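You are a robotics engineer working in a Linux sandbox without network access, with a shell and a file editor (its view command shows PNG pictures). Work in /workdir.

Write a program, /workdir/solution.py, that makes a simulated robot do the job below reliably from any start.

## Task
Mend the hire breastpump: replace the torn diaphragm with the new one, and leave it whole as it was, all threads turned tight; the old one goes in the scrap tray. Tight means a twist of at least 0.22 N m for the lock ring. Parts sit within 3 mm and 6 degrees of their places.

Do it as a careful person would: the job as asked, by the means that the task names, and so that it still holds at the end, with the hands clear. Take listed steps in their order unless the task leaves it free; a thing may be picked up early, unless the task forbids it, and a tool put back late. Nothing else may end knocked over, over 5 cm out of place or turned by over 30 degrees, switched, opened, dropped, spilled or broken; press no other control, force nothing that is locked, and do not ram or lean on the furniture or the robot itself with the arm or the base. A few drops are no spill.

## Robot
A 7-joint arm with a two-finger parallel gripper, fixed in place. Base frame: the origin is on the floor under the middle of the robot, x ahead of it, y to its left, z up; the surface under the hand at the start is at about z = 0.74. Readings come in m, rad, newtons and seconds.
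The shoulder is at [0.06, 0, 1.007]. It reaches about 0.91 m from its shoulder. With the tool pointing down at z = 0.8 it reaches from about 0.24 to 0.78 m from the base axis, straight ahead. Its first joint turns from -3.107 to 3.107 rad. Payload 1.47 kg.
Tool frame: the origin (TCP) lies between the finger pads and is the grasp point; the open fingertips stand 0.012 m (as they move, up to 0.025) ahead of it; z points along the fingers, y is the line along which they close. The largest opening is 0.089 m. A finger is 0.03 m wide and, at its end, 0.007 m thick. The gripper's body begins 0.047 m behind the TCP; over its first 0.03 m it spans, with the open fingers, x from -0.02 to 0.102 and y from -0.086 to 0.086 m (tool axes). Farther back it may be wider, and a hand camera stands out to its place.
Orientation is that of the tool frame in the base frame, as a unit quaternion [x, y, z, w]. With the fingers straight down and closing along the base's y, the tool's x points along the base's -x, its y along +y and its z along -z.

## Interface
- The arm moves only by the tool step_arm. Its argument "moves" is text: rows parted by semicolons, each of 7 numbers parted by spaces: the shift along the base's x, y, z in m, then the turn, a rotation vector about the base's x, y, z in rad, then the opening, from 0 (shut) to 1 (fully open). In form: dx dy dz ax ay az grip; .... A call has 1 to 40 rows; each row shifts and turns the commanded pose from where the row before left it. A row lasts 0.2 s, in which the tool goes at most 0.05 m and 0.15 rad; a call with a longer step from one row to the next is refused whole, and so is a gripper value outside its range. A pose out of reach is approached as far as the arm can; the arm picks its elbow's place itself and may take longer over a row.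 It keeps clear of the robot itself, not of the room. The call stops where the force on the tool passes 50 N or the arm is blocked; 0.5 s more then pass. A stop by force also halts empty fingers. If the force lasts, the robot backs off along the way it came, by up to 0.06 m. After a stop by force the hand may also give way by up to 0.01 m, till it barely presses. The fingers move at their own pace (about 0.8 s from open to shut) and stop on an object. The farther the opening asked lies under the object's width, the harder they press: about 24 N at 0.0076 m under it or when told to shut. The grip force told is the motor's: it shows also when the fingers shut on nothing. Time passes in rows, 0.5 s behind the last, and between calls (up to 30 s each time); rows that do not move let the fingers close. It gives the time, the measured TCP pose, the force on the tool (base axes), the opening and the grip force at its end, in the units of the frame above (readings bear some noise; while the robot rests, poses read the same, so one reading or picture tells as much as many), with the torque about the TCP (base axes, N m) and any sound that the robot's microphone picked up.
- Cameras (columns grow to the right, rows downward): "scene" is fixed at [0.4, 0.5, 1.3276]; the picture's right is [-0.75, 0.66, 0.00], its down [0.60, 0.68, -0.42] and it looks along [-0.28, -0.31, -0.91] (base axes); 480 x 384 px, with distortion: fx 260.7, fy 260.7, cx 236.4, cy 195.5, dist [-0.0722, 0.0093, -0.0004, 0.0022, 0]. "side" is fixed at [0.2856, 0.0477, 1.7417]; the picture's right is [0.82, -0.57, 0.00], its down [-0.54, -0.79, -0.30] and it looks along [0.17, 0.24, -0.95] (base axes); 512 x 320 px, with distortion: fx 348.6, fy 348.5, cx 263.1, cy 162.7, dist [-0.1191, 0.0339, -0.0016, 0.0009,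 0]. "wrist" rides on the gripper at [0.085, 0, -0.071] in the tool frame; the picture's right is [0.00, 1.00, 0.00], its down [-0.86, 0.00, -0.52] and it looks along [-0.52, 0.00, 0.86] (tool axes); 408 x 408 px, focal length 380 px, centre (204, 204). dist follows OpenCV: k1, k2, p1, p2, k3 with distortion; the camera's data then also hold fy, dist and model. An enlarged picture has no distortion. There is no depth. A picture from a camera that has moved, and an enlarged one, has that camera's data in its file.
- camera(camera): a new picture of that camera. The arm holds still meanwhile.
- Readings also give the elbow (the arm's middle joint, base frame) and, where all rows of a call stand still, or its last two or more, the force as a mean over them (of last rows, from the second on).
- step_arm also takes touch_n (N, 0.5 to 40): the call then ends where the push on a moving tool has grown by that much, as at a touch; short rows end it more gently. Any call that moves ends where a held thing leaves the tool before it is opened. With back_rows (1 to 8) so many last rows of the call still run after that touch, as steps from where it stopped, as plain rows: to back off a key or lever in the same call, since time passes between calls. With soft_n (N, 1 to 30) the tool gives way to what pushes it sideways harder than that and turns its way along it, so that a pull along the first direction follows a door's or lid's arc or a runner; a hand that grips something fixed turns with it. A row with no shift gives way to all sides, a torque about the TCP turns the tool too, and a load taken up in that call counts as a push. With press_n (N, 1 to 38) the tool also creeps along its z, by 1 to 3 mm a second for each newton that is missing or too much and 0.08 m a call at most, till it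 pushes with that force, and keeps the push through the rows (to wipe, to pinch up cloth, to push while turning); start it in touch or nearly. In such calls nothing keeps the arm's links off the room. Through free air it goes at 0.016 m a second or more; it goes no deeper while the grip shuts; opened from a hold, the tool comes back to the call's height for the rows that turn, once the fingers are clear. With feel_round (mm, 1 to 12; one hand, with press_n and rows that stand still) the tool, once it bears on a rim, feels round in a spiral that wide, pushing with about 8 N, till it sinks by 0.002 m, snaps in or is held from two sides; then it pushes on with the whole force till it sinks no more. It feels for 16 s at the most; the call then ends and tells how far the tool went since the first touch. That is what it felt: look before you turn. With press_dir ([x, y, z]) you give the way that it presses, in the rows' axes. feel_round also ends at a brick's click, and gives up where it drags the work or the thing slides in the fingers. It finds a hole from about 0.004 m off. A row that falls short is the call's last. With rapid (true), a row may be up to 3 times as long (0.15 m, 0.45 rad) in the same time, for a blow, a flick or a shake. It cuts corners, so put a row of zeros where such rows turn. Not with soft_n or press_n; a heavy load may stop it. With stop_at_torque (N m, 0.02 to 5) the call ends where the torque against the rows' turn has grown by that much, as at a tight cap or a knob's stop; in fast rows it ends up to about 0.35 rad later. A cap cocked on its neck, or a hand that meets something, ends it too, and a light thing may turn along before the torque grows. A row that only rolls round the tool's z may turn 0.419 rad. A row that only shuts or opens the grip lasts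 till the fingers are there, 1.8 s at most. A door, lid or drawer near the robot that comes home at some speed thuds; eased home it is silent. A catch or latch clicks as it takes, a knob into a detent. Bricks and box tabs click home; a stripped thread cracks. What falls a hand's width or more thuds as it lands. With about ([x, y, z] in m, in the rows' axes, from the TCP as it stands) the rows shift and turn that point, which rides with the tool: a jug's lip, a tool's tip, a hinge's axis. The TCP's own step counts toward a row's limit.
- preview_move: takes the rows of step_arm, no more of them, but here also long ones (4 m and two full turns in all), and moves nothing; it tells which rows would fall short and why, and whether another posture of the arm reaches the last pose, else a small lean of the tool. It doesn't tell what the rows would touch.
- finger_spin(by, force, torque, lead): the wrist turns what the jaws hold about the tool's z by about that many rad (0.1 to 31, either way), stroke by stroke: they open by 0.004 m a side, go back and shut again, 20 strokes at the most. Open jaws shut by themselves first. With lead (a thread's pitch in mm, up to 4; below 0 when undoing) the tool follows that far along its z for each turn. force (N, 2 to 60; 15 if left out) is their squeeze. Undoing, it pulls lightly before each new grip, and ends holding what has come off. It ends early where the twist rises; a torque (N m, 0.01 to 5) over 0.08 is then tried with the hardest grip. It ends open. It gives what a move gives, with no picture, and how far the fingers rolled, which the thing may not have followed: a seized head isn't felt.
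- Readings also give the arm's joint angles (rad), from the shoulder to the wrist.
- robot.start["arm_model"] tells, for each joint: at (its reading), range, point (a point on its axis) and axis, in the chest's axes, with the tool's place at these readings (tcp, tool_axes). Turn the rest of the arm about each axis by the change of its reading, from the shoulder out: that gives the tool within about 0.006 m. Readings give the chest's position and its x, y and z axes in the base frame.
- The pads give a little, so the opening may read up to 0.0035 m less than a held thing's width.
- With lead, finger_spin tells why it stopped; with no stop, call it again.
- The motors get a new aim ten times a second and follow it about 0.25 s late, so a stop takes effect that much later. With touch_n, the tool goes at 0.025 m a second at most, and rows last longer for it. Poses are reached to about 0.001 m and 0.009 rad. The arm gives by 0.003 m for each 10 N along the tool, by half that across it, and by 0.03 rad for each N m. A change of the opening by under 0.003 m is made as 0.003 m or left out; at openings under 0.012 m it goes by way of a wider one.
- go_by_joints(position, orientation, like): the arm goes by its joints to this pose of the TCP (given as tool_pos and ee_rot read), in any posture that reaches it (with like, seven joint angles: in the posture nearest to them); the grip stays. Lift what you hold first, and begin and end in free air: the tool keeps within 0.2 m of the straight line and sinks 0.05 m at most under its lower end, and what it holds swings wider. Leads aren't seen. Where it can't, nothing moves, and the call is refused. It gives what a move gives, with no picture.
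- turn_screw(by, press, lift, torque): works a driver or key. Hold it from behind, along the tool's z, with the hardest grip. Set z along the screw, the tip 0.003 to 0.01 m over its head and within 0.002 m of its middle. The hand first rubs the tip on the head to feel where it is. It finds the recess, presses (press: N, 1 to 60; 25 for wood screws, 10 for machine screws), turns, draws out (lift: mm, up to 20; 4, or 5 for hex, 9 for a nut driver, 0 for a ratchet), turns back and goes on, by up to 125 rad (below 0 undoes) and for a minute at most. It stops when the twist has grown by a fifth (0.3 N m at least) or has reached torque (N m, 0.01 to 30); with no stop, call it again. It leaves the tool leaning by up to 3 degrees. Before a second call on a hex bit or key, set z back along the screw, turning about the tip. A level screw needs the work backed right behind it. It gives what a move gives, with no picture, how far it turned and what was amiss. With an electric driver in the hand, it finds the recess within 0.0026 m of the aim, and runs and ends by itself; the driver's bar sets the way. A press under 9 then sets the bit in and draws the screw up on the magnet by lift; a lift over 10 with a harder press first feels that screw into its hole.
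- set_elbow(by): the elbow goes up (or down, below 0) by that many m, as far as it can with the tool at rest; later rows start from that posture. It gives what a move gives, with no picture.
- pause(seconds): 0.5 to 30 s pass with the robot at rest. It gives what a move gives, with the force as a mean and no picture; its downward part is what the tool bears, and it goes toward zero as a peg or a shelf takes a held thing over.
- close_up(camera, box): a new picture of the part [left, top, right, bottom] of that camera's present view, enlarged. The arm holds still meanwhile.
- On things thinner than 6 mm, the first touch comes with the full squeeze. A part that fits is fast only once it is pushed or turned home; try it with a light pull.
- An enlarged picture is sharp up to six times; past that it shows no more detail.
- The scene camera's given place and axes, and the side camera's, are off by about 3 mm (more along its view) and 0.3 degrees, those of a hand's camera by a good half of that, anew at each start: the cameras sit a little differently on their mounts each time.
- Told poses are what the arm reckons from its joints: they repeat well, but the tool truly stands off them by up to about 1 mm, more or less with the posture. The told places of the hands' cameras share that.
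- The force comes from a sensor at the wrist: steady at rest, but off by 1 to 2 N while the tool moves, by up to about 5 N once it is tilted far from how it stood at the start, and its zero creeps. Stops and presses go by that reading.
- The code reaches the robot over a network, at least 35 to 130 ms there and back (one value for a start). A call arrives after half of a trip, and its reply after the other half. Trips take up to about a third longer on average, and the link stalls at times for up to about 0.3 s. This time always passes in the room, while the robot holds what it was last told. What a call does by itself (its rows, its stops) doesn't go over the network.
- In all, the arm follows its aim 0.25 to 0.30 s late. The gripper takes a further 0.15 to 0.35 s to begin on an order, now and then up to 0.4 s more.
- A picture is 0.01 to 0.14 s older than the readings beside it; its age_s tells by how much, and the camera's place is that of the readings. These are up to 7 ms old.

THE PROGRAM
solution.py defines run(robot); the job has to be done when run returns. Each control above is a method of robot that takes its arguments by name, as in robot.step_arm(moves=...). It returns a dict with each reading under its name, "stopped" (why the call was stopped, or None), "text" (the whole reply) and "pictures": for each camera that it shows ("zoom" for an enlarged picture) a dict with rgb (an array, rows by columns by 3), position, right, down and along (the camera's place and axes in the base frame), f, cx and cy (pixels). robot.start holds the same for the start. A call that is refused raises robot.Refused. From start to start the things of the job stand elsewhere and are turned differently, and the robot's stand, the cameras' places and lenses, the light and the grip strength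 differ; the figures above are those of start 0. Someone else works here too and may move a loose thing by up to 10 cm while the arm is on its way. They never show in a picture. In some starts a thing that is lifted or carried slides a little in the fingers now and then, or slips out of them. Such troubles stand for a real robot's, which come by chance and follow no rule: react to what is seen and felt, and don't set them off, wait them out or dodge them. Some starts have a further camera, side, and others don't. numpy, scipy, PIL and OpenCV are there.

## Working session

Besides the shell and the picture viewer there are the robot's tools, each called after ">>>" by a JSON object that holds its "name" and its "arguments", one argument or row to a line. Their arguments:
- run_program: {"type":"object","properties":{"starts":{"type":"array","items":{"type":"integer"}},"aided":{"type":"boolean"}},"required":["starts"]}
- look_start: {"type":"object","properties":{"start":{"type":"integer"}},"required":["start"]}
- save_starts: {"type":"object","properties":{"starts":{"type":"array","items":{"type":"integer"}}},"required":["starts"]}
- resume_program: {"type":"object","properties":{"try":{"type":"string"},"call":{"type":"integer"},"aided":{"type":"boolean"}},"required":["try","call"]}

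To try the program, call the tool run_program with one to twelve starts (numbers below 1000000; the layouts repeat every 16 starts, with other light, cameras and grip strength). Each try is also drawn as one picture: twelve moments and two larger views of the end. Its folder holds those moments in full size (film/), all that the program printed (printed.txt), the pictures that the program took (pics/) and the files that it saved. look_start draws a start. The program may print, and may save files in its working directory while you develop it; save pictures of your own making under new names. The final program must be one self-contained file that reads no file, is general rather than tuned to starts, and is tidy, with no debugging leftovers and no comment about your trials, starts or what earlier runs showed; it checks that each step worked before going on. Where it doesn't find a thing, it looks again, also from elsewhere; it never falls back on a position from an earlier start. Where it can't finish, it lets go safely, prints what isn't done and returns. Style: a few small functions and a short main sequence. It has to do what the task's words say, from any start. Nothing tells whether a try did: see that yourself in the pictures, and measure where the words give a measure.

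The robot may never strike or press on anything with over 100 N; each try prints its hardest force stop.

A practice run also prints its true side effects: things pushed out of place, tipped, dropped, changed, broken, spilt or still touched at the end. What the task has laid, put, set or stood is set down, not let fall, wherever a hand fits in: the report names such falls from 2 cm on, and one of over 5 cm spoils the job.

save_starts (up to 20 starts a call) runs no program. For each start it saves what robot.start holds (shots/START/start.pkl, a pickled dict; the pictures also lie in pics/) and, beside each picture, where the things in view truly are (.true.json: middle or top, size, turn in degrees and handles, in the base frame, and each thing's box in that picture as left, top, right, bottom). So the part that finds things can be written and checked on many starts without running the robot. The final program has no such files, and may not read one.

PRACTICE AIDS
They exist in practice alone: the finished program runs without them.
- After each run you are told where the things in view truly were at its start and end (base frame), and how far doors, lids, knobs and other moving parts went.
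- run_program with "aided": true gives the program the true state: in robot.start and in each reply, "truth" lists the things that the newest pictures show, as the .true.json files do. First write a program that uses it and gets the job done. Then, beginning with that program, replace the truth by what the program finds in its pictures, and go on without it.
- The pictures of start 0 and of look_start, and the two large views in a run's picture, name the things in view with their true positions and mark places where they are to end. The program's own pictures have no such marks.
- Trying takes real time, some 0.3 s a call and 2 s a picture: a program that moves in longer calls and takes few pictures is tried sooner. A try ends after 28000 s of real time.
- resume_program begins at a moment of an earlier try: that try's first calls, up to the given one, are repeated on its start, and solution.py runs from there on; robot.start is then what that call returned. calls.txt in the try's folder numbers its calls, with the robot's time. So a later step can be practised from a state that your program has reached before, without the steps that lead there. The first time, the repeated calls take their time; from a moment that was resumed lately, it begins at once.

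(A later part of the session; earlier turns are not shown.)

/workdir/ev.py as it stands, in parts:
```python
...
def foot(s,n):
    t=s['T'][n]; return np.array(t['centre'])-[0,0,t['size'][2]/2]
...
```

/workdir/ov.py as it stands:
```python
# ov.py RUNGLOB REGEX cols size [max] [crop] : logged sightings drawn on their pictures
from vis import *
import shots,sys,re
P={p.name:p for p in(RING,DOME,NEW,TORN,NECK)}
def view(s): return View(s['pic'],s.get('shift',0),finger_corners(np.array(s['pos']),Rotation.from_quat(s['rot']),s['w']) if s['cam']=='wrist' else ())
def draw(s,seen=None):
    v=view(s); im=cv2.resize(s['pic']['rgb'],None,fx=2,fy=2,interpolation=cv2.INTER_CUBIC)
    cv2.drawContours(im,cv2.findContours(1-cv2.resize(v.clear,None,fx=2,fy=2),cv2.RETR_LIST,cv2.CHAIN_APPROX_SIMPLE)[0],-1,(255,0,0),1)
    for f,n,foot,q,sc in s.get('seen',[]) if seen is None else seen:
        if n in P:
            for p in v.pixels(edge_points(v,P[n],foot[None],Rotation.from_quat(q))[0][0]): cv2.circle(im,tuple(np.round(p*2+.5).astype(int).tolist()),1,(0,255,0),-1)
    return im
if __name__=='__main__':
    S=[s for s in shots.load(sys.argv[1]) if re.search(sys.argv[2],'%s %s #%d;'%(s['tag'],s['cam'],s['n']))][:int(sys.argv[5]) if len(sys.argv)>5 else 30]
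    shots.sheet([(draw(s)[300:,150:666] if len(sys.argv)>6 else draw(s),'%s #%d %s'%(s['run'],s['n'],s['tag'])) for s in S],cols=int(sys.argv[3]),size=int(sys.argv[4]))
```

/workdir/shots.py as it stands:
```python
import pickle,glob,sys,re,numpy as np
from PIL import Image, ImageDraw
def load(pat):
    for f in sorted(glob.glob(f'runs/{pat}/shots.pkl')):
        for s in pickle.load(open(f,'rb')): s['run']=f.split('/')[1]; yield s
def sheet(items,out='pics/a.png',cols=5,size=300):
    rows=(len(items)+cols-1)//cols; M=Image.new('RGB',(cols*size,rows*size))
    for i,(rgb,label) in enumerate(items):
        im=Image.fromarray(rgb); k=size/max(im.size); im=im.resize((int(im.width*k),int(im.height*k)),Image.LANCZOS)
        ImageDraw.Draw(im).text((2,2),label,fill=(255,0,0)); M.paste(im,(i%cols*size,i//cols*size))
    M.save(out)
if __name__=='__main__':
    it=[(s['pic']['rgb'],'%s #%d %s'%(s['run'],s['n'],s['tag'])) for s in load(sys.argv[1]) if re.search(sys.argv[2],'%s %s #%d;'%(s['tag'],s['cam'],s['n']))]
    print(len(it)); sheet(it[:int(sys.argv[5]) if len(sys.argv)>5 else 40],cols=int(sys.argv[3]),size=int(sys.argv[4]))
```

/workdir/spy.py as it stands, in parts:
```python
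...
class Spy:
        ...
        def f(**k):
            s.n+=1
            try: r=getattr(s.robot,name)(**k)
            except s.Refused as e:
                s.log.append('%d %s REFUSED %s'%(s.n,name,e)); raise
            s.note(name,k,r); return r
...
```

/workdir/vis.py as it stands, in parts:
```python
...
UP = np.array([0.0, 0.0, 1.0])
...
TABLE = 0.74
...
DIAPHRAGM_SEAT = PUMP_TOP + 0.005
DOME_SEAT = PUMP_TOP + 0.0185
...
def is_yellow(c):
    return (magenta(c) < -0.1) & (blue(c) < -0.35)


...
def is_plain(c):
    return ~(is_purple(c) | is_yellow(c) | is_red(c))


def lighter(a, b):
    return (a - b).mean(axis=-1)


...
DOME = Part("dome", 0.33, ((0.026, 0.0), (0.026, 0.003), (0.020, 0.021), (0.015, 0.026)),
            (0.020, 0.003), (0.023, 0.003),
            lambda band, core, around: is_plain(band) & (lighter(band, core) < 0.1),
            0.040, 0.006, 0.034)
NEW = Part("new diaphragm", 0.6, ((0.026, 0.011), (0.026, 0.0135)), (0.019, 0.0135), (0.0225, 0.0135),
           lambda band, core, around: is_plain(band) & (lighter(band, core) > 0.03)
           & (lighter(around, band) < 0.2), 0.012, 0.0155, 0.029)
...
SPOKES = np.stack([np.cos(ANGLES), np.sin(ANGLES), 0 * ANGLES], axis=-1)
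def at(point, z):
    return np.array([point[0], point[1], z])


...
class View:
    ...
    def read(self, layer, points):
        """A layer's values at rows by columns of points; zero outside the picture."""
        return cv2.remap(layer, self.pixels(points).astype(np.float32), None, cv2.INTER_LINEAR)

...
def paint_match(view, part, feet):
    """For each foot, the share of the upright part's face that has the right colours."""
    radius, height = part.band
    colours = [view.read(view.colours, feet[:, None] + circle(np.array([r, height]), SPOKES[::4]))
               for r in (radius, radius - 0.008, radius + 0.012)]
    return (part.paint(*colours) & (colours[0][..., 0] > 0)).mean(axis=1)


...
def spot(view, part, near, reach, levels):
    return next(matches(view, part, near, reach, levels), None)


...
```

```bash
cd /workdir; ./sm '023*'; python3 an.py '023*' 6; c(){ sed 's/ j\[[^]]*\]//' | grep -v pause; }; ./lg 023_start3 "^28 " 24 | c; grep -B3 -A3 "stops so far" runs/023_start8/log.txt | head -9 | c| cut -c1-300;  grep "stops so far" runs/023_start5/log.txt | head -1 | cut -c1-300; grep -B1 -A0 "hire b" runs/023_start7/log.txt | c | cut -c1-160 | tail -12
```

```text
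023_start0 j3=0.9 ^ ^ ^ Gr Lt Gd peel . . . Lt Gt Lt Gn Lt Gd Lt Gr Lt feel tighten
023_start1 j3=0.9 ^ ^ ^ ^ Gr Lt Gd peel . Lt Gt Lt Gn Lt Gd Lt Gr Lt feel tighten
023_start3 j3=1.0 ^ ^ ^ ^ Gr Lt Lt Lt Lt Lt
023_start5 j3=2.2 ^ ^ ^ ^ ^ NONE ^ Gr Lt Gd peel . Lt Gt Lt Gn Lt feel feel Lt Gd NONE NONE ^ Lt Gr Lt feel tighten
023_start7 j3=0.5 ^ ^ ^ ^ Gr Lt Gd peel . Lt Gt Lt Gn NONE NONE ^ Lt feel Gd Lt Gr Lt feel Gr Lt feel feel Gr Lt feel feel tighten
023_start8 j3=2.0 ^ ^ ^ ^ NONE ^ Gr Lt Gd peel . Lt Gt Lt Gn NONE NONE ^ Lt feel Gd Lt Gr Lt tighten
023_start0 j3 | slide#54 torn diaphragm [-0.3  0.2 -5.1] t2; slide#56 torn diaphragm [-0.1  1.3  5.1] t13; slide#59 torn diaphragm [ 0.7 -0.5 -4.7] t1; slide#60 torn diaphragm [ 2.2 -1.2  1. ] t0
023_start1 j3 | moved#110 pump dome [0.024 0.    0.   ] t0 (grasp dome); moved#111 pump dome [ 0.028 -0.001  0.   ] t0 (grasp dome); moved#112 pump dome [0.031 0.    0.   ] t0 (grasp dome)
023_start3 j3 | slide#30 lock ring [-0.7  0.5 -3.7] t0; slide#31 lock ring [ 0.8 -0.1 -4.4] t0
023_start5 j3 | moved#124 pump dome [ 0.018 -0.078  0.   ] t0 (grasp dome)
023_start7 j3 | moved#91 new diaphragm [0.035 0.008 0.   ] t0 (grasp new diaphragm); moved#92 new diaphragm [0.025 0.006 0.   ] t0 (grasp new diaphragm); slide#177 pump dome [ 0.2 -1.4 -6.2] t0; slide#198 new diaphragm [-0.8  3.1 -5.7] t0; slide#198 pump dome [ 0.2  1.1 -5.6] t0
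023_start8 j3 | slide#53 torn diaphragm [-7.9 -3.8  9.3] t0; moved#93 new diaphragm [-0.029  0.057  0.   ] t0 (grasp new diaphragm); slide#157 lock ring [-2.6 -0.3  0.2] t0
28  t37 [.3572,.0994,.8394] F[-.4,.1,.4] w.0593/27
## unscrew 
29 finger_spin{'by': -22,'force': 30,'torque': 1.0,'lead': -3} t88 [.3568,.0993,.8502] F[-.2,.0,.1] w.0593/28 STOP:it has come off its thread and is sti
  lock ring [.357,.099,.835] tilt0 yaw-60 rel[ .  -.2 15.2]
## set_down lock ring
30  t89 [.3566,.0994,.9085] F[-.3,.3,.2] w.0587/27
  lock ring [.357,.1,.897] tilt0 yaw-63 rel[-.7  .3 11.5]
31  t95 [.3368,.2871,.9091] F[-.2,.2,.1] w.0583/26
  lock ring [.337,.287,.902] tilt0 yaw125 rel[.1 .2 7.1]
32  t96 [.337,.2864,.835] F[-.3,-.3,.4] w.0583/26
  lock ring [.337,.286,.828] tilt0 yaw125 rel[-.3  .3  7. ]
    > spot_held lock ring .73 err[ .6 -.7  .2] tilt1
## lower 
35  t98 [.3576,.3091,.7976] F[.0,.1,.0] w.0583/26
  lock ring [.357,.309,.791] tilt1 yaw125 rel[-.6 -.3  6.6]
36 {'touch_n': 4} t102 [.3574,.3092,.7617] F[-.1,.3,.5] w.0583/26 STOP:stopped in row 16: touch
  lock ring [.357,.309,.755] tilt1 yaw125 rel[-.5 -.1  6.7]
37  t105 [.3575,.3087,.9091] F[-.4,.0,.1] w.0583/26
  lock ring [.357,.309,.902] tilt1 yaw125 rel[-.2 -.6  7.1]
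38  t106 [.3358,.2871,.8347] F[.0,.2,.2] w.0583/26
  lock ring [.336,.287,.828] tilt1 yaw125 rel[-.   .2  6.7]
    > spot_held lock ring .72 err[ .1 -.8  .2] tilt0
## lower 
41  t107 [.3585,.3102,.798] F[-.2,.3,.7] w.0583/26
## lower 
156 step_arm t289 [0.4843, 0.2149, 0.8875] F[0.3, 0.8, 0.3] w0.0588/28
        lock ring [0.484, 0.215, 0.873] tilt0 yaw-52 rel[-0.2 -0.3 14.5]
157 step_arm{'touch_n': 4} t294 [0.4874, 0.2138, 0.8468] F[2.9, 2.3, -0.4] w0.0596/28 STOP:stopped in row 19: the force on the tool passed its limit at 50 N (the readings are from after the stop); the  ['stops so far: 1, the hardest at 50 N']
        new diaphragm [0.486, 0.213, 0.828] tilt0 yaw-27 rel[-1.9 -0.2 18.8]
        pump dome [0.486, 0.213, 0.844] tilt0 yaw-51 rel[-1.7  0.   2.8]
        lock ring [0.485, 0.213, 0.832] tilt0 yaw-62 rel[-2.8 -0.6 14.7]
158 step_arm t295 [0.4862, 0.2132, 0.8465] F[0.3, 0.1, -0.1] w0.0800/0 ['stops so far: 1, the hardest at 50 N']
        lock ring [0.485, 0.213, 0.83] tilt0 yaw-61 rel[-1.3 -0.5 16.5]
168 step_arm{'press_n': 8, 'feel_round': 3} t349 [0.5115, 0.0901, 0.844] F[-2.7, 0.2, -1.1] w0.0588/23 j[ 0.8 -0.7 -0.1] STOP:stopped in row 1: the force on the tool passed its limit at 50 N (the readings are from after the stop); the c ['stops so far: 1, the hardest at 50 N']
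0 start t0 [0.4003, 0.3537, 1.0579] F[0.1, 0.0, 0.0] w0.0887/0
        hire breastpump [0.44, 0.005, 0.782] tilt0 yaw-33
--
156 step_arm{'press_n': 8, 'feel_round': 3} t308 [0.4449, 0.014, 0.845] F[0.9, 0.1, 0.8] w0.0587/27 STOP:stopped in row 1: it sank and bears again, or is held f
        hire breastpump [0.439, 0.004, 0.782] tilt0 yaw-33
--
170 step_arm t324 [0.4442, 0.0136, 0.9076] F[0.5, -0.2, -0.1] w0.0587/28
        hire breastpump [0.435, 0.005, 0.782] tilt0 yaw-32
--
191 step_arm t366 [0.4408, 0.0135, 0.9081] F[0.2, 0.0, -0.4] w0.0587/28
        hire breastpump [0.431, 0.005, 0.782] tilt0 yaw-31
```

```bash
cd /workdir; c(){ sed 's/ j\[[^]]*\]//' | grep -v "pause\|^  new d\|^  torn"; }; ./lg 023_start7 "^151 " 75 | c | cut -c1-150; grep -h "feel_round" runs/023_start[5701]/log.txt | sed 's/.*STOP://' | cut -c1-260
```

```text
151  t297 [.4158,.0108,.9218] F[.5,-.3,-.1] w.0587/28
  lock ring [.417,.012,.907] tilt0 yaw-32 rel[ 1.3 -1.1 14.8]
    > spot dome .45 err[-5.1  2.2 -.5] tilt0
    > spot_held lock ring .82 err[-.6 -1.1  .4] tilt3
## lower 
154  t298 [.4425,.0157,.8876] F[.3,.1,.0] w.0587/28
  lock ring [.444,.016,.873] tilt0 yaw-32 rel[ 1.5 -.1 14.6]
155 {'touch_n': 4} t302 [.4427,.0157,.8597] F[.8,-.7,1.3] w.0587/28 STOP:stopped in row 14: touch
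  lock ring [.444,.017,.845] tilt0 yaw-32 rel[ 1.3 -1.2 14.7]
156 {'press_n': 8,'feel_round': 3} t308 [.4449,.014,.845] F[.9,.1,.8] w.0587/27 STOP:stopped in row 1: it sank and bears again,or is held from two sid
  hire breastpump [.439,.004,.782] tilt0 yaw-33
  pump dome [.445,.014,.844] tilt0 yaw-32 rel[ .1 -.   1. ]
  lock ring [.446,.015,.83] tilt0 yaw-30 rel[ 1.  -1.1 15. ]
157  t310 [.4449,.014,.8449] F[.3,-.1,.4] w.0800/0
158  t311 [.4448,.0142,.8897] F[.4,-.4,.0] w.0800/0
159  t312 [.4118,.0144,.9162] F[.5,.1,.1] w.0800/0
    > spot lock ring .87 err[-.9 -1.6  .5] tilt0
## grasp lock ring
161  t314 [.412,.0144,.9162] F[.3,-.1,.1] w.0840/0
162  t314 [.4153,.0122,.9177] F[.3,.1,-.1] w.0840/0
    > spot lock ring .85 err[-1.4 -1.5  .5] tilt0
164  t316 [.4451,.0137,.8894] F[.6,.0,.3] w.0840/0
    > spot lock ring .73 err[-1.  -1.5  .5] tilt0
167  t318 [.4444,.0139,.8696] F[.2,-.3,.1] w.0840/0
168 {'touch_n': 6} t320 [.445,.0137,.8441] F[.3,.0,.1] w.0840/0
169  t322 [.445,.0138,.8442] F[.4,-.2,-.2] w.0587/27
## set_down lock ring dome
170  t324 [.4442,.0136,.9076] F[.5,-.2,-.1] w.0587/28
  hire breastpump [.435,.005,.782] tilt0 yaw-32
  lock ring [.445,.014,.894] tilt0 yaw-30 rel[ .8 -.4 13.6]
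171  t325 [.4119,.015,.9204] F[.4,.0,-.2] w.0587/27
  lock ring [.413,.016,.906] tilt0 yaw-30 rel[ 1.2 -.9 14.4]
    > spot dome .48 err[ 1.2  2.6 -.5] tilt0
    > spot_held lock ring .82 err[-1.4 -.6  .2] tilt2
## lower 
174  t326 [.4472,.0163,.8856] F[.1,.0,-.1] w.0587/27
  lock ring [.448,.017,.872] tilt0 yaw-30 rel[ .9 -.6 13.6]
175 {'touch_n': 4} t330 [.4465,.0165,.8585] F[.1,-.3,.5] w.0587/28 STOP:stopped in row 14: touch
  lock ring [.447,.017,.845] tilt0 yaw-30 rel[ .6 -.4 13.5]
176 {'press_n': 8,'feel_round': 3} t336 [.4435,.0158,.8494] F[.6,-.1,.8] w.0587/28 STOP:stopped in row 1: it sank and bears again,or is held from two 
  pump dome [.445,.015,.843] tilt0 yaw-31 rel[1.4 .6 6.4]
  lock ring [.444,.016,.835] tilt2 yaw-31 rel[ .4 -.7 14.4]
177 {'press_n': 8,'feel_round': 3} t350 [.4404,.0142,.8442] F[.8,.1,1.0] w.0587/27 STOP:stopped in row 1: it sank and bears again,or is held from two 
  pump dome [.442,.015,.844] tilt0 yaw-31 rel[ 1.6 -.8  .2]
  lock ring [.441,.015,.83] tilt0 yaw-32 rel[ .4 -1.  14.2]
178  t352 [.4403,.0142,.8441] F[.5,-.5,-.3] w.0800/0
179  t353 [.4402,.0137,.8892] F[.2,-.4,.0] w.0800/0
180  t354 [.4162,.016,.9166] F[.1,-.1,.1] w.0800/0
    > spot lock ring .88 err[-.5 -1.5  .5] tilt0
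## grasp lock ring
182  t355 [.4165,.0156,.9164] F[.5,.0,.0] w.0840/0
183  t356 [.4109,.0118,.9161] F[.4,-.5,.0] w.0840/0
    > spot lock ring .87 err[-.6 -1.3  .5] tilt0
185  t357 [.4409,.0135,.8896] F[.5,.0,.4] w.0840/0
    > spot lock ring .78 err[-.4 -1.2  .5] tilt0
188  t360 [.4408,.0135,.8696] F[.3,.1,-.2] w.0840/0
189 {'touch_n': 6} t362 [.4404,.0138,.8443] F[.3,-.2,.1] w.0840/0
190  t364 [.4404,.014,.8453] F[-.8,.3,2.6] w.0587/28
## set_down lock ring dome
191  t366 [.4408,.0135,.9081] F[.2,.0,-.4] w.0587/28
  hire breastpump [.431,.005,.782] tilt0 yaw-31
  lock ring [.442,.014,.893] tilt0 yaw-32 rel[ 1.2 -.4 15.1]
192  t367 [.4164,.0149,.9208] F[.4,-.1,-.2] w.0587/27
  lock ring [.417,.016,.906] tilt0 yaw-32 rel[ .7 -1.  14.8]
    > spot dome .49 err[-4.4 -1.6 -.5] tilt0
    > spot_held lock ring .82 err[-1.1 -1.2  .5] tilt2
## lower 
195  t368 [.4359,.0134,.8867] F[-.1,.2,-.4] w.0587/27
  lock ring [.437,.014,.872] tilt1 yaw-32 rel[ 1.1 -.6 14.7]
196 {'touch_n': 4} t372 [.4366,.0136,.8591] F[.5,-.1,.5] w.0587/28 STOP:stopped in row 14: touch
  lock ring [.438,.014,.844] tilt1 yaw-32 rel[ 1.3 -.4 15.1]
stopped in row 1: it sank and bears again, or is held from two sides; the commanded pose is now the measured o ['the tool went since the first touch: [0.0001, 0.0, -0.0007]']
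stopped in row 1: it sank and bears again, or is held from two sides; the commanded pose is now the measured o ['the tool went since the first touch: [0.0, 0.0, -0.0001]']
108 step_arm{'press_n': 8, 'feel_round': 3} t248 [0.522, 0.1012, 0.8662] F[-5.5, 1.5, 8.4] w0.0124/20 j[-0.2  0.2  2.3] ['the tool went since the first touch: [0.0082, 0.0066, -0.0003]']
stopped in row 1: it sank and bears again, or is held from two sides; the commanded pose is now the measured o ['the tool went since the first touch: [0.0107, 0.0037, -0.0006]']
stopped in row 1: the force on the tool passed its limit at 50 N (the readings are from after the stop); the c ['stops so far: 1, the hardest at 50 N']
stopped in row 1: it sank and bears again, or is held from two sides; the commanded pose is now the measured o ['the tool went since the first touch: [0.0003, -0.0002, -0.0054]']
stopped in row 1: it sank and bears again, or is held from two sides; the commanded pose is now the measured o ['the tool went since the first touch: [0.0021, -0.0017, -0.0141]']
stopped in row 1: it sank and bears again, or is held from two sides; the commanded pose is now the measured o ['the tool went since the first touch: [-0.0031, -0.0006, -0.0093]']
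stopped in row 1: it sank and bears again, or is held from two sides; the commanded pose is now the measured o ['the tool went since the first touch: [-0.0031, -0.0015, -0.0049]']
stopped in row 1: it sank and bears again, or is held from two sides; the commanded pose is now the measured o ['the tool went since the first touch: [-0.0015, -0.003, -0.009]']
stopped in row 1: it sank and bears again, or is held from two sides; the commanded pose is now the measured o ['the tool went since the first touch: [-0.0003, 0.0034, -0.0045]']
```

```bash
cd /workdir
for r in 5 7 8; do echo == $r; grep -A9 "> spot neck" runs/023_start$r/log.txt | head -7 | sed 's/STOP.*//;s/step_arm//' | cut -c1-150; done; grep -o "^[0-9]* [a-z_]*\|j\[[^]]*\]" runs/023_start8/log.txt | tr '\n' ' ' | sed 's/[0-9]* camera //g;s/step_arm //g' | cut -c1-900; echo; python3 ov.py '023_start[7018]' 'spot dome' 5 380 20
```

```text
== 5
    > spot neck 0.90 err[-1.4 -1.1  0. ] tilt0
## lower 
106  t226 [0.5083, 0.0886, 0.8998] F[-0.2, -0.3, 1.0] w0.0124/20 j[ 0.3 -0.3  0.8]
        new diaphragm [0.514, 0.09, 0.87] tilt0 yaw129 rel[-13.7  -0.4  27.1]
107 {'touch_n': 4} t230 [0.5114, 0.093, 0.8677] F[0.2, -0.5, 0.3] w0.0124/20 j[-0.1  0.2  2.5] 
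        new diaphragm [0.518, 0.094, 0.839] tilt1 yaw128 rel[-12.4   0.2  26.8]
108 {'press_n': 8, 'feel_round': 3} t248 [0.522, 0.1012, 0.8662] F[-5.5, 1.5, 8.4] w0.0124/20 j[-0.2  0.2  2.3] ['the tool went since the first touch:
== 7
    > spot neck 0.82 err[-1.4 -1.6  0. ] tilt0
## lower 
114  t227 [0.4476, 0.0129, 0.8972] F[0.2, -0.2, 0.0] w0.0125/24 j[-0.2  0.2 -0.2]
        new diaphragm [0.447, 0.014, 0.868] tilt1 yaw173 rel[-12.4  -1.1  26.4]
115 {'touch_n': 4} t231 [0.4474, 0.0131, 0.8617] F[-0.1, 0.3, 0.3] w0.0125/24 j[-0.1  0.2 -0.2] 
        new diaphragm [0.447, 0.014, 0.833] tilt1 yaw173 rel[-12.   -0.9  26.1]
116 {'press_n': 8, 'feel_round': 3} t246 [0.4483, 0.0135, 0.8561] F[0.1, 1.1, 0.5] w0.0120/25 j[-0.1  0.2 -0.2] 
== 8
    > spot neck 0.92 err[-0.6 -0.   0. ] tilt0
## lower 
116  t227 [0.4845, 0.2151, 0.8946] F[0.4, 0.2, 0.2] w0.0124/24 j[ 0.7 -0.2 -0. ]
        new diaphragm [0.484, 0.215, 0.869] tilt0 yaw-30 rel[-0.4 -0.2 25.6]
117 {'touch_n': 4} t231 [0.4852, 0.2146, 0.8575] F[-0.1, -0.1, -0.1] w0.0124/24 j[ 0.7 -0.2 -0. ] 
        new diaphragm [0.485, 0.215, 0.832] tilt0 yaw-30 rel[ 0.1 -0.5 25.5]
118 {'press_n': 8, 'feel_round': 3} t237 [0.4843, 0.2131, 0.8528] F[0.4, -0.5, 1.1] w0.0124/25 j[ 0.7 -0.2 -0. ] 
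0 start j[ 1.   0.  -2.1]           2 go_by_joints j[ 1.  0. -0.]   5 go_by_joints j[ 0.7 -0.1 -0. ]     6 go_by_joints j[ 0.2 -0.1 -0. ]   9 go_by_joints j[0.6 0.  0. ]   11 go_by_joints j[ 0.1  0.3 -0.2]   13 j[0.  0.4 0. ]   15 j[-0.   0.4 -1.5]   17 j[0.2 0.3 1.6]   19 j[ 0.1  0.3 -0. ]   21 j[ 0.1  0.3 -0. ] 22 j[ 0.1  0.3 -0. ]   24 j[0.2 0.3 0. ] 25 pause j[0.2 0.3 0. ]   27 j[0.2 0.3 0. ] 28 j[0.2 0.3 0.1] 29 j[0.2 0.3 0.1] 30 finger_spin j[-0.1  0.6 -3.1]   31 j[-0.5  1.  -3.1]   32 j[-0.9  0.8 -1. ]   33 j[-0.9  0.9 -0.8]     36 j[-0.9  0.9 -0.6]   37 j[-0.8  0.7 -0.5]   38 j[-0.8  0.7 -0.5]   39 j[-0.9  0.9 -0.6] 40 j[-1.   0.9 -0.8]   42 j[-1.   0.9 -0.8] 43 j[-0.9  0.9 -1. ] 44 j[-1.   1.4 -0.1]   46 j[-0.7  1.2  0.2] 47 pause j[-0.7  1.2  0.2]   49 j[-0.7  1.2  0.3] 50 j[-0.6  1.1  0.3] 51 j[-0.6  1.1  0.3]   52 j[-0.6  1.1  0.3]     53 j[-0.6  1.1  0.3]     54 j[-0.6  1.1 
```

View /workdir/pics/a.png

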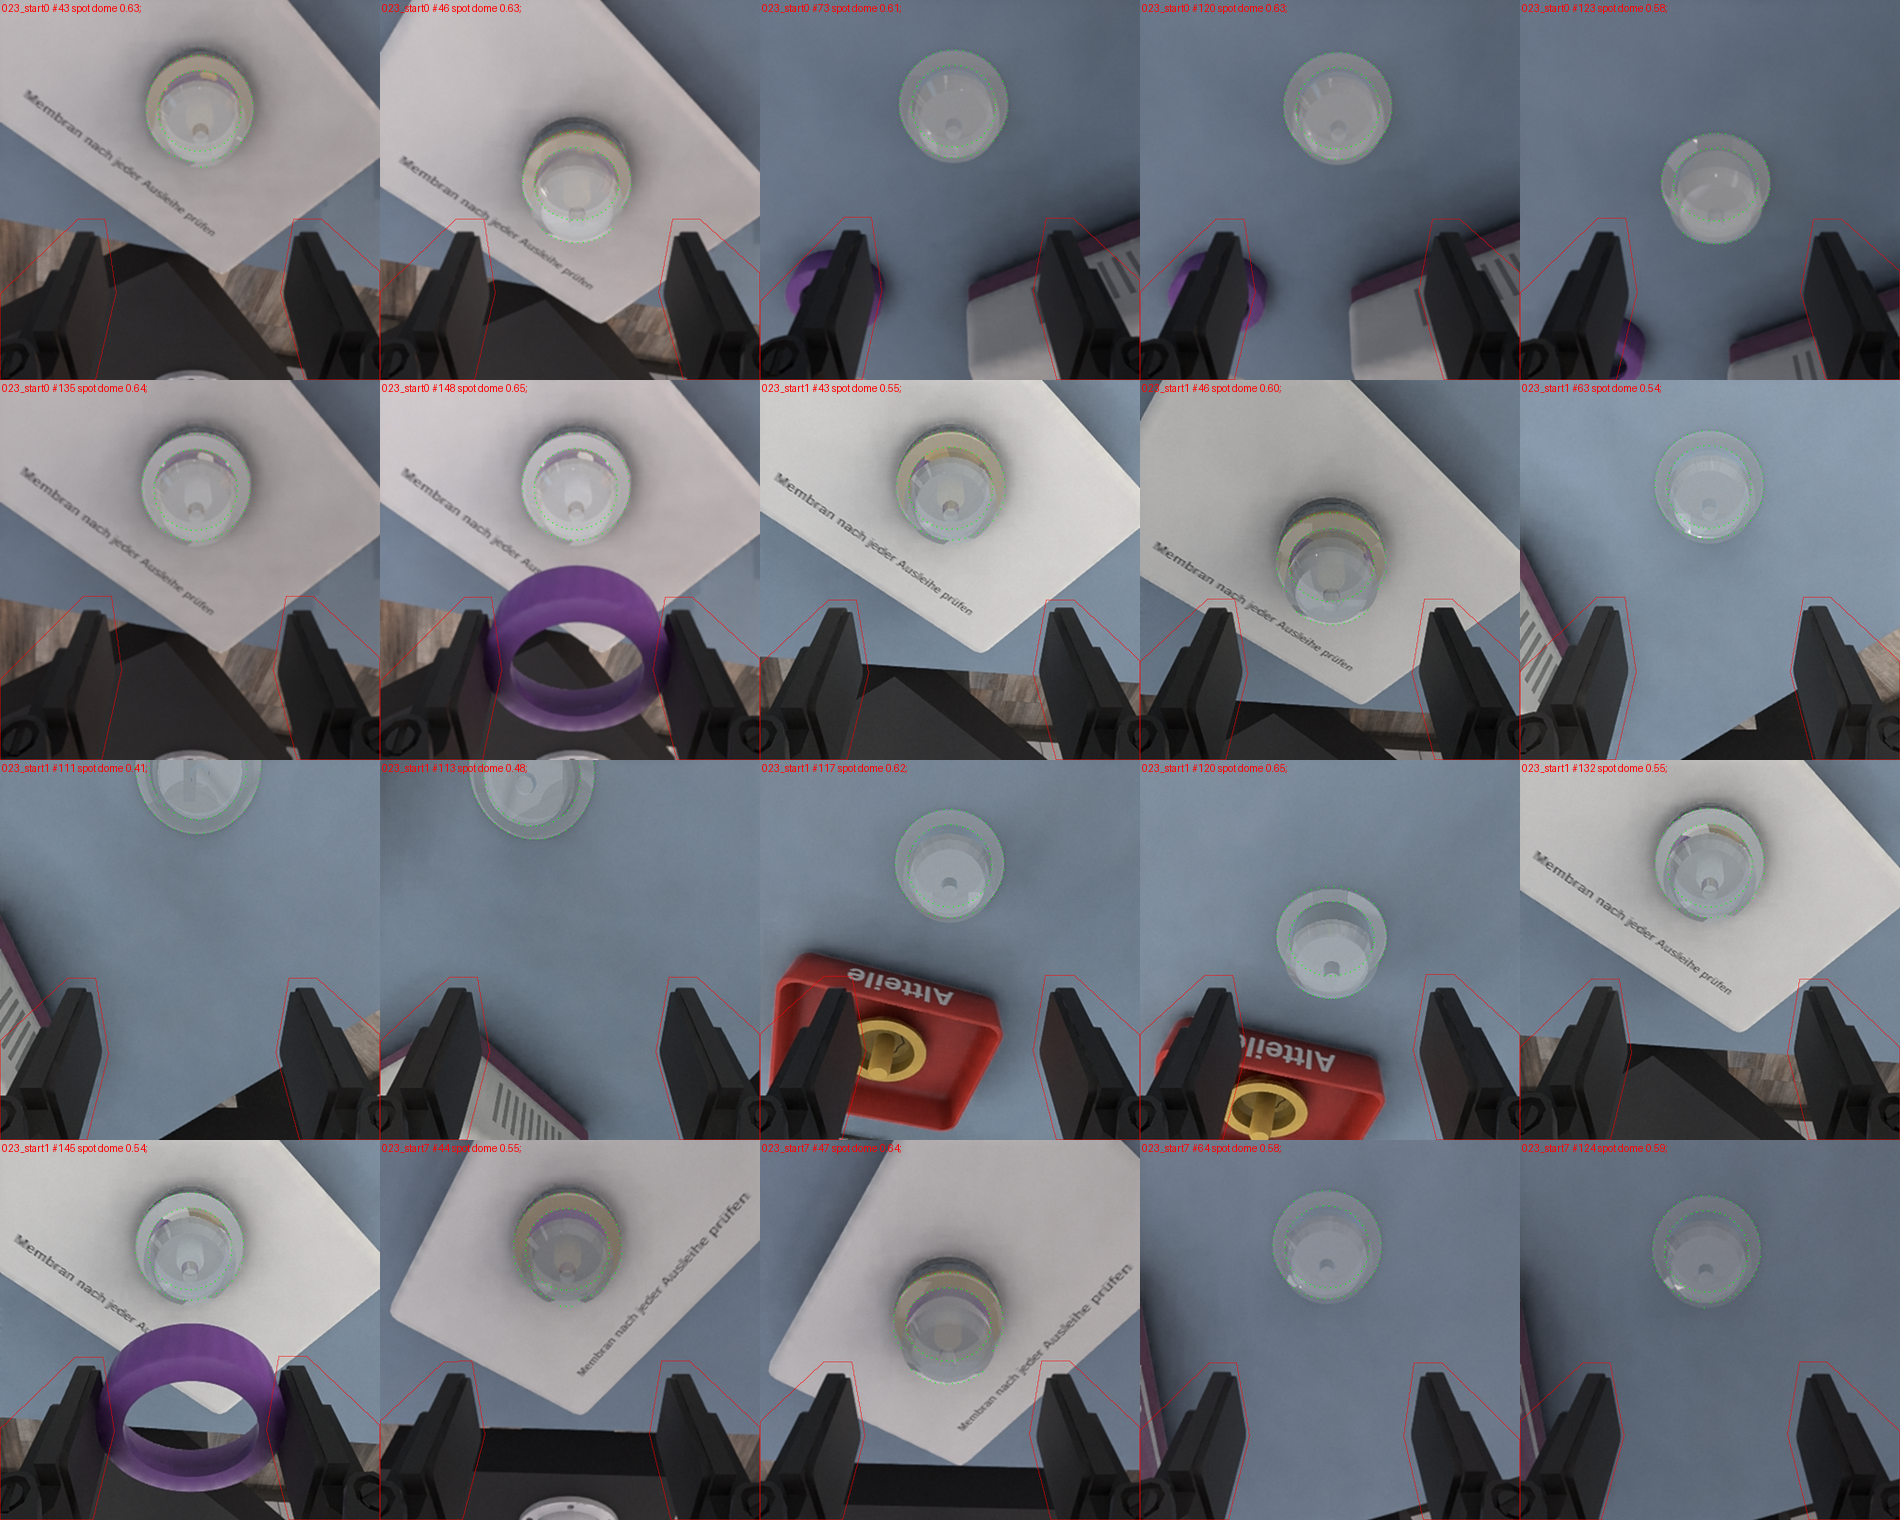

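```bash
cd /workdir && cat > t4.py <<'E'
from ov import *
import collections
it=[]
for s in shots.load('02[23]*'):
    if 'spot dome' not in s['tag'] or s['T']['pump dome']['centre'][2]<.83 or s['T']['new diaphragm']['centre'][2]<.82: continue
    v=view(s); t=at(s['T']['pump dome']['centre'],DOME_SEAT)
    D=DOME._replace(paint=lambda b,c,a:is_plain(b))
    g=spot(v,D,t,.03,[DOME_SEAT]); f=s['seen'][0]
    print(s['run'],s['n'],((f[2]-t)*1000)[:2].round(1),round(f[4],2),'|',((g.foot-t)*1000)[:2].round(1),round(g.score,2),paint_match(v,DOME,g.foot[None]).round(2))
    if s['run'][-1] in '578' and len(it)<8: it.append((draw(s,[('', 'dome',g.foot,g.rot.as_quat(),0)])[60:400,240:580],s['run']+' %d'%s['n']))
shots.sheet(it,cols=4,size=340)
E
python3 t4.py; cat > solution.py <<'E'
def run(robot):
    r=robot.start; print(r['joint angles'],r['elbow'],r['tool_pos'])
    for i in range(2):
        r=robot.set_elbow(by=0.2); print(r['joint angles'],r['elbow'],r['tool_pos'],r['time'],r['stopped'])
    r=robot.step_arm(moves='0 0 0.03 0 0 0 0.7;0 0 0.03 0 0 0 0.7')
    r=robot.go_by_joints(position=r['tool_pos'],orientation=r['ee_rot'],like=[.46,0,0,1.2,0,1.0,0]); print(r['joint angles'],r['elbow'],r['time'])
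E
```

```text
022_start12 130 [-1.5 -0.2] 0.55 | [-1.4 -0.2] 0.55 [0.83]
022_start12 133 [-1.7 -0.6] 0.54 | [-1.7 -0.6] 0.54 [0.75]
022_start12 136 [-1.5 -0.2] 0.54 | [-1.5 -0.2] 0.54 [0.5]
022_start12 149 [-1.8 -0.7] 0.58 | [-1.8 -0.7] 0.58 [0.83]
022_start12 152 [-1.8 -0.4] 0.57 | [-1.8 -0.4] 0.57 [0.83]
022_start12 155 [-1.7 -0.4] 0.54 | [-1.7 -0.4] 0.54 [0.42]
022_start12 168 [-1.4  0.5] 0.55 | [-1.4  0.5] 0.55 [0.83]
022_start12 181 [-1.4  0.5] 0.56 | [-1.4  0.5] 0.56 [0.75]
022_start4 131 [0.2 0.8] 0.6 | [0.2 0.8] 0.6 [0.67]
022_start4 144 [0.6 0.5] 0.6 | [0.6 0.5] 0.6 [0.75]
023_start0 135 [-0.3 -1.3] 0.64 | [-0.3 -1.3] 0.64 [0.83]
023_start0 148 [-0.1 -1.2] 0.65 | [-0.1 -1.2] 0.65 [0.92]
023_start1 132 [0.3 0.3] 0.55 | [0.3 0.2] 0.55 [0.67]
023_start1 145 [0.3 0.4] 0.54 | [0.3 0.4] 0.54 [0.67]
023_start5 151 [-1.4 -1.2] 0.58 | [-1.4 -1.2] 0.58 [0.83]
023_start5 164 [-0.8 -0.7] 0.6 | [-0.8 -0.7] 0.6 [0.92]
023_start7 139 [-1.2 -0.9] 0.5 | [-1.2 -0.8] 0.5 [0.25]
023_start7 152 [-5.1  2.2] 0.45 | [-0.4 -0.9] 0.52 [0.25]
023_start7 172 [1.2 2.6] 0.48 | [1.3 2.6] 0.48 [0.75]
023_start7 193 [-4.4 -1.6] 0.49 | [-4.4 -1.7] 0.49 [0.67]
023_start8 141 [-0.6  0.3] 0.63 | [-0.7  0.3] 0.63 [0.75]
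023_start8 154 [-0.8  0.2] 0.64 | [-0.8  0.1] 0.64 [0.75]
```

View /workdir/pics/a.png

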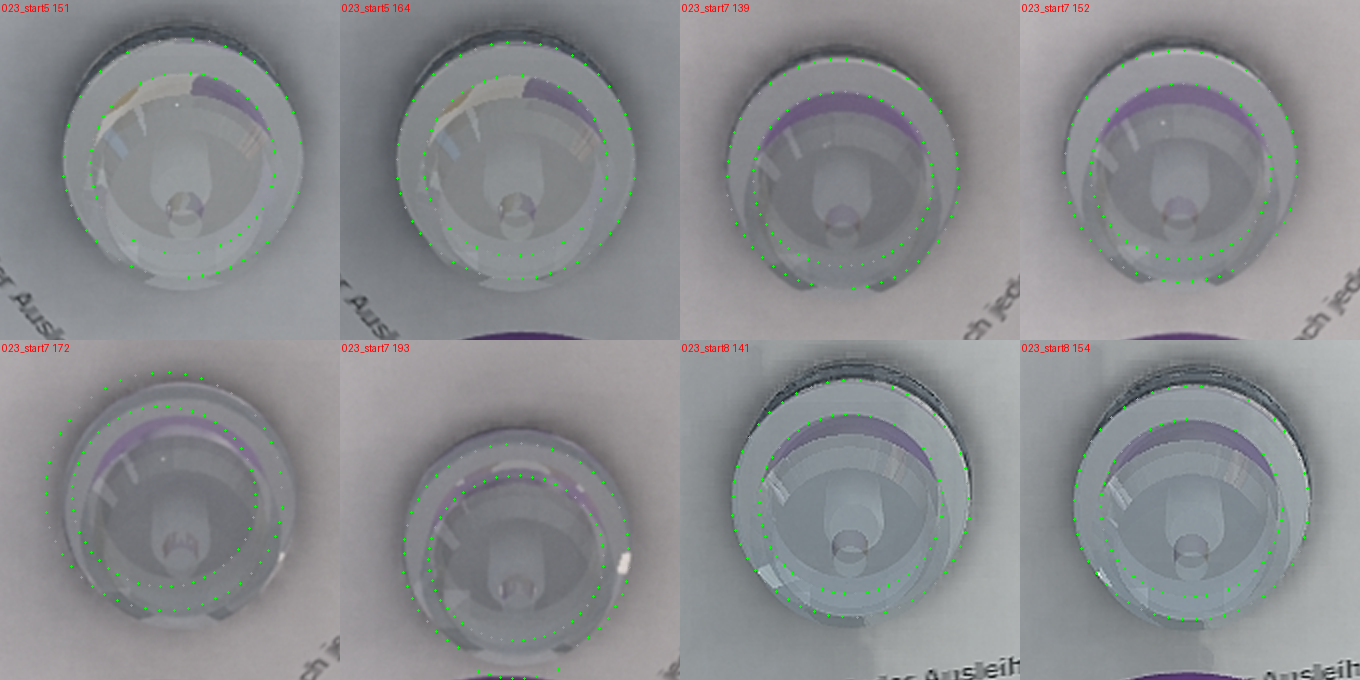

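>>> {"name": "resume_program", "arguments": {
  "try": "023_start8",
  "call": 44
}}

```text
start 8: the program ran to its end; ended at 131 s after 4 calls; force stops 0; side effects: none; picture: runs/024_start8/film.png
truly, at the start (base frame, m): hire breastpump middle [0.476, 0.207, 0.782], turned -54.0 degrees; new diaphragm middle [0.278, 0.381, 0.754], turned 11.0 degrees; pump dome middle [0.486, 0.214, 0.843], turned -54.0 degrees; lock ring middle [0.486, 0.214, 0.824], turned -54.0 degrees; torn diaphragm middle [0.486, 0.214, 0.827], turned -54.0 degrees; scrap top [0.714, 0.134, 0.744], turned -45.0 degrees
truly, at the end (base frame, m): hire breastpump middle [0.476, 0.207, 0.782], turned -54.0 degrees; new diaphragm middle [0.278, 0.381, 0.754], turned 11.0 degrees; pump dome middle [0.486, 0.214, 0.844], turned -54.0 degrees; lock ring middle [0.495, 0.005, 0.748], turned -33.0 degrees; torn diaphragm middle [0.486, 0.214, 0.828], turned -54.0 degrees; scrap top [0.714, 0.134, 0.744], turned -45.0 degrees; scrap tray middle [0.714, 0.134, 0.754], turned -45.0 degrees; leaflet middle [0.744, 0.394, 0.873], turned -40.0 degrees
[-0.972, -0.155, 1.405, 2.203, 0.178, 0.976, -0.14] [0.0821, 0.059, 1.298] [0.4581, 0.2004, 0.921]
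[-0.97, -0.155, 1.403, 2.201, 0.18, 0.976, -0.141] [0.0821, 0.059, 1.298] [0.4583, 0.2005, 0.9214] 126.8 None
[-0.97, -0.155, 1.403, 2.201, 0.18, 0.976, -0.141] [0.0821, 0.059, 1.298] [0.4583, 0.2005, 0.9214] 127.8 None
[0.429, -0.084, 0.037, 2.094, -0.002, 1.133, -0.002] [0.084, 0.013, 1.3031] 131.2
```

```bash
cd /workdir && cat > t5.py <<'E'
from ov import *
import collections
R=collections.defaultdict(list)
D=DOME._replace(paint=lambda b,c,a:is_plain(b),sure=.1); N=NEW._replace(paint=lambda b,c,a:is_plain(b)|is_yellow(b),sure=.1)
for s in shots.load('02[23]*'):
    for f in s.get('seen',[]):
        if f[0]!='spot' or f[1] in('scrap tray','lock ring') or s['cam']!='wrist': continue
        v=view(s); t=f[2]; on=t[2]>.8
        g=spot(v,D,t,.012,[DOME_SEAT if on else TABLE]); h=spot(v,N,t,.012,[DIAPHRAGM_SEAT if on else TABLE])
        if not g: continue
        c=[v.read(v.colours,(g.foot+.003*UP+r*SPOKES)[None]) for r in(.023,.015)]
        R[f[1],'pump' if on else 'table','far' if s['pos'][2]>1 else 'near'].append([g.score,h.score if h else 0,np.median(lighter(*c))])
for k,r in sorted(R.items()): print(k,len(r),*np.percentile(r,[0,50,100],axis=0).T.round(2))
E
python3 t5.py
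```

```text
('dome', 'pump', 'near') 38 [0.45 0.57 0.65] [0.37 0.53 0.63] [-0.03  0.05  0.11]
('dome', 'table', 'far') 1 [0.75 0.75 0.75] [0.73 0.73 0.73] [-0.06 -0.06 -0.06]
('dome', 'table', 'near') 27 [0.41 0.62 0.72] [0.35 0.41 0.51] [-0.1  -0.03  0.1 ]
('neck', 'pump', 'near') 9 [0.85 0.91 0.92] [0.69 0.8  0.89] [0.47 0.63 0.69]
('new diaphragm', 'pump', 'near') 21 [0.63 0.69 0.81] [0.97 0.97 0.98] [0.52 0.64 0.69]
('new diaphragm', 'table', 'far') 14 [0.97 0.99 0.99] [0.99 0.99 0.99] [0.51 0.56 0.6 ]
('new diaphragm', 'table', 'near') 22 [0.84 0.91 0.96] [0.89 0.99 0.99] [0.53 0.6  0.68]
('torn diaphragm', 'pump', 'near') 16 [0.58 0.66 0.72] [0.88 0.98 0.98] [-0.18  0.14  0.53]
```

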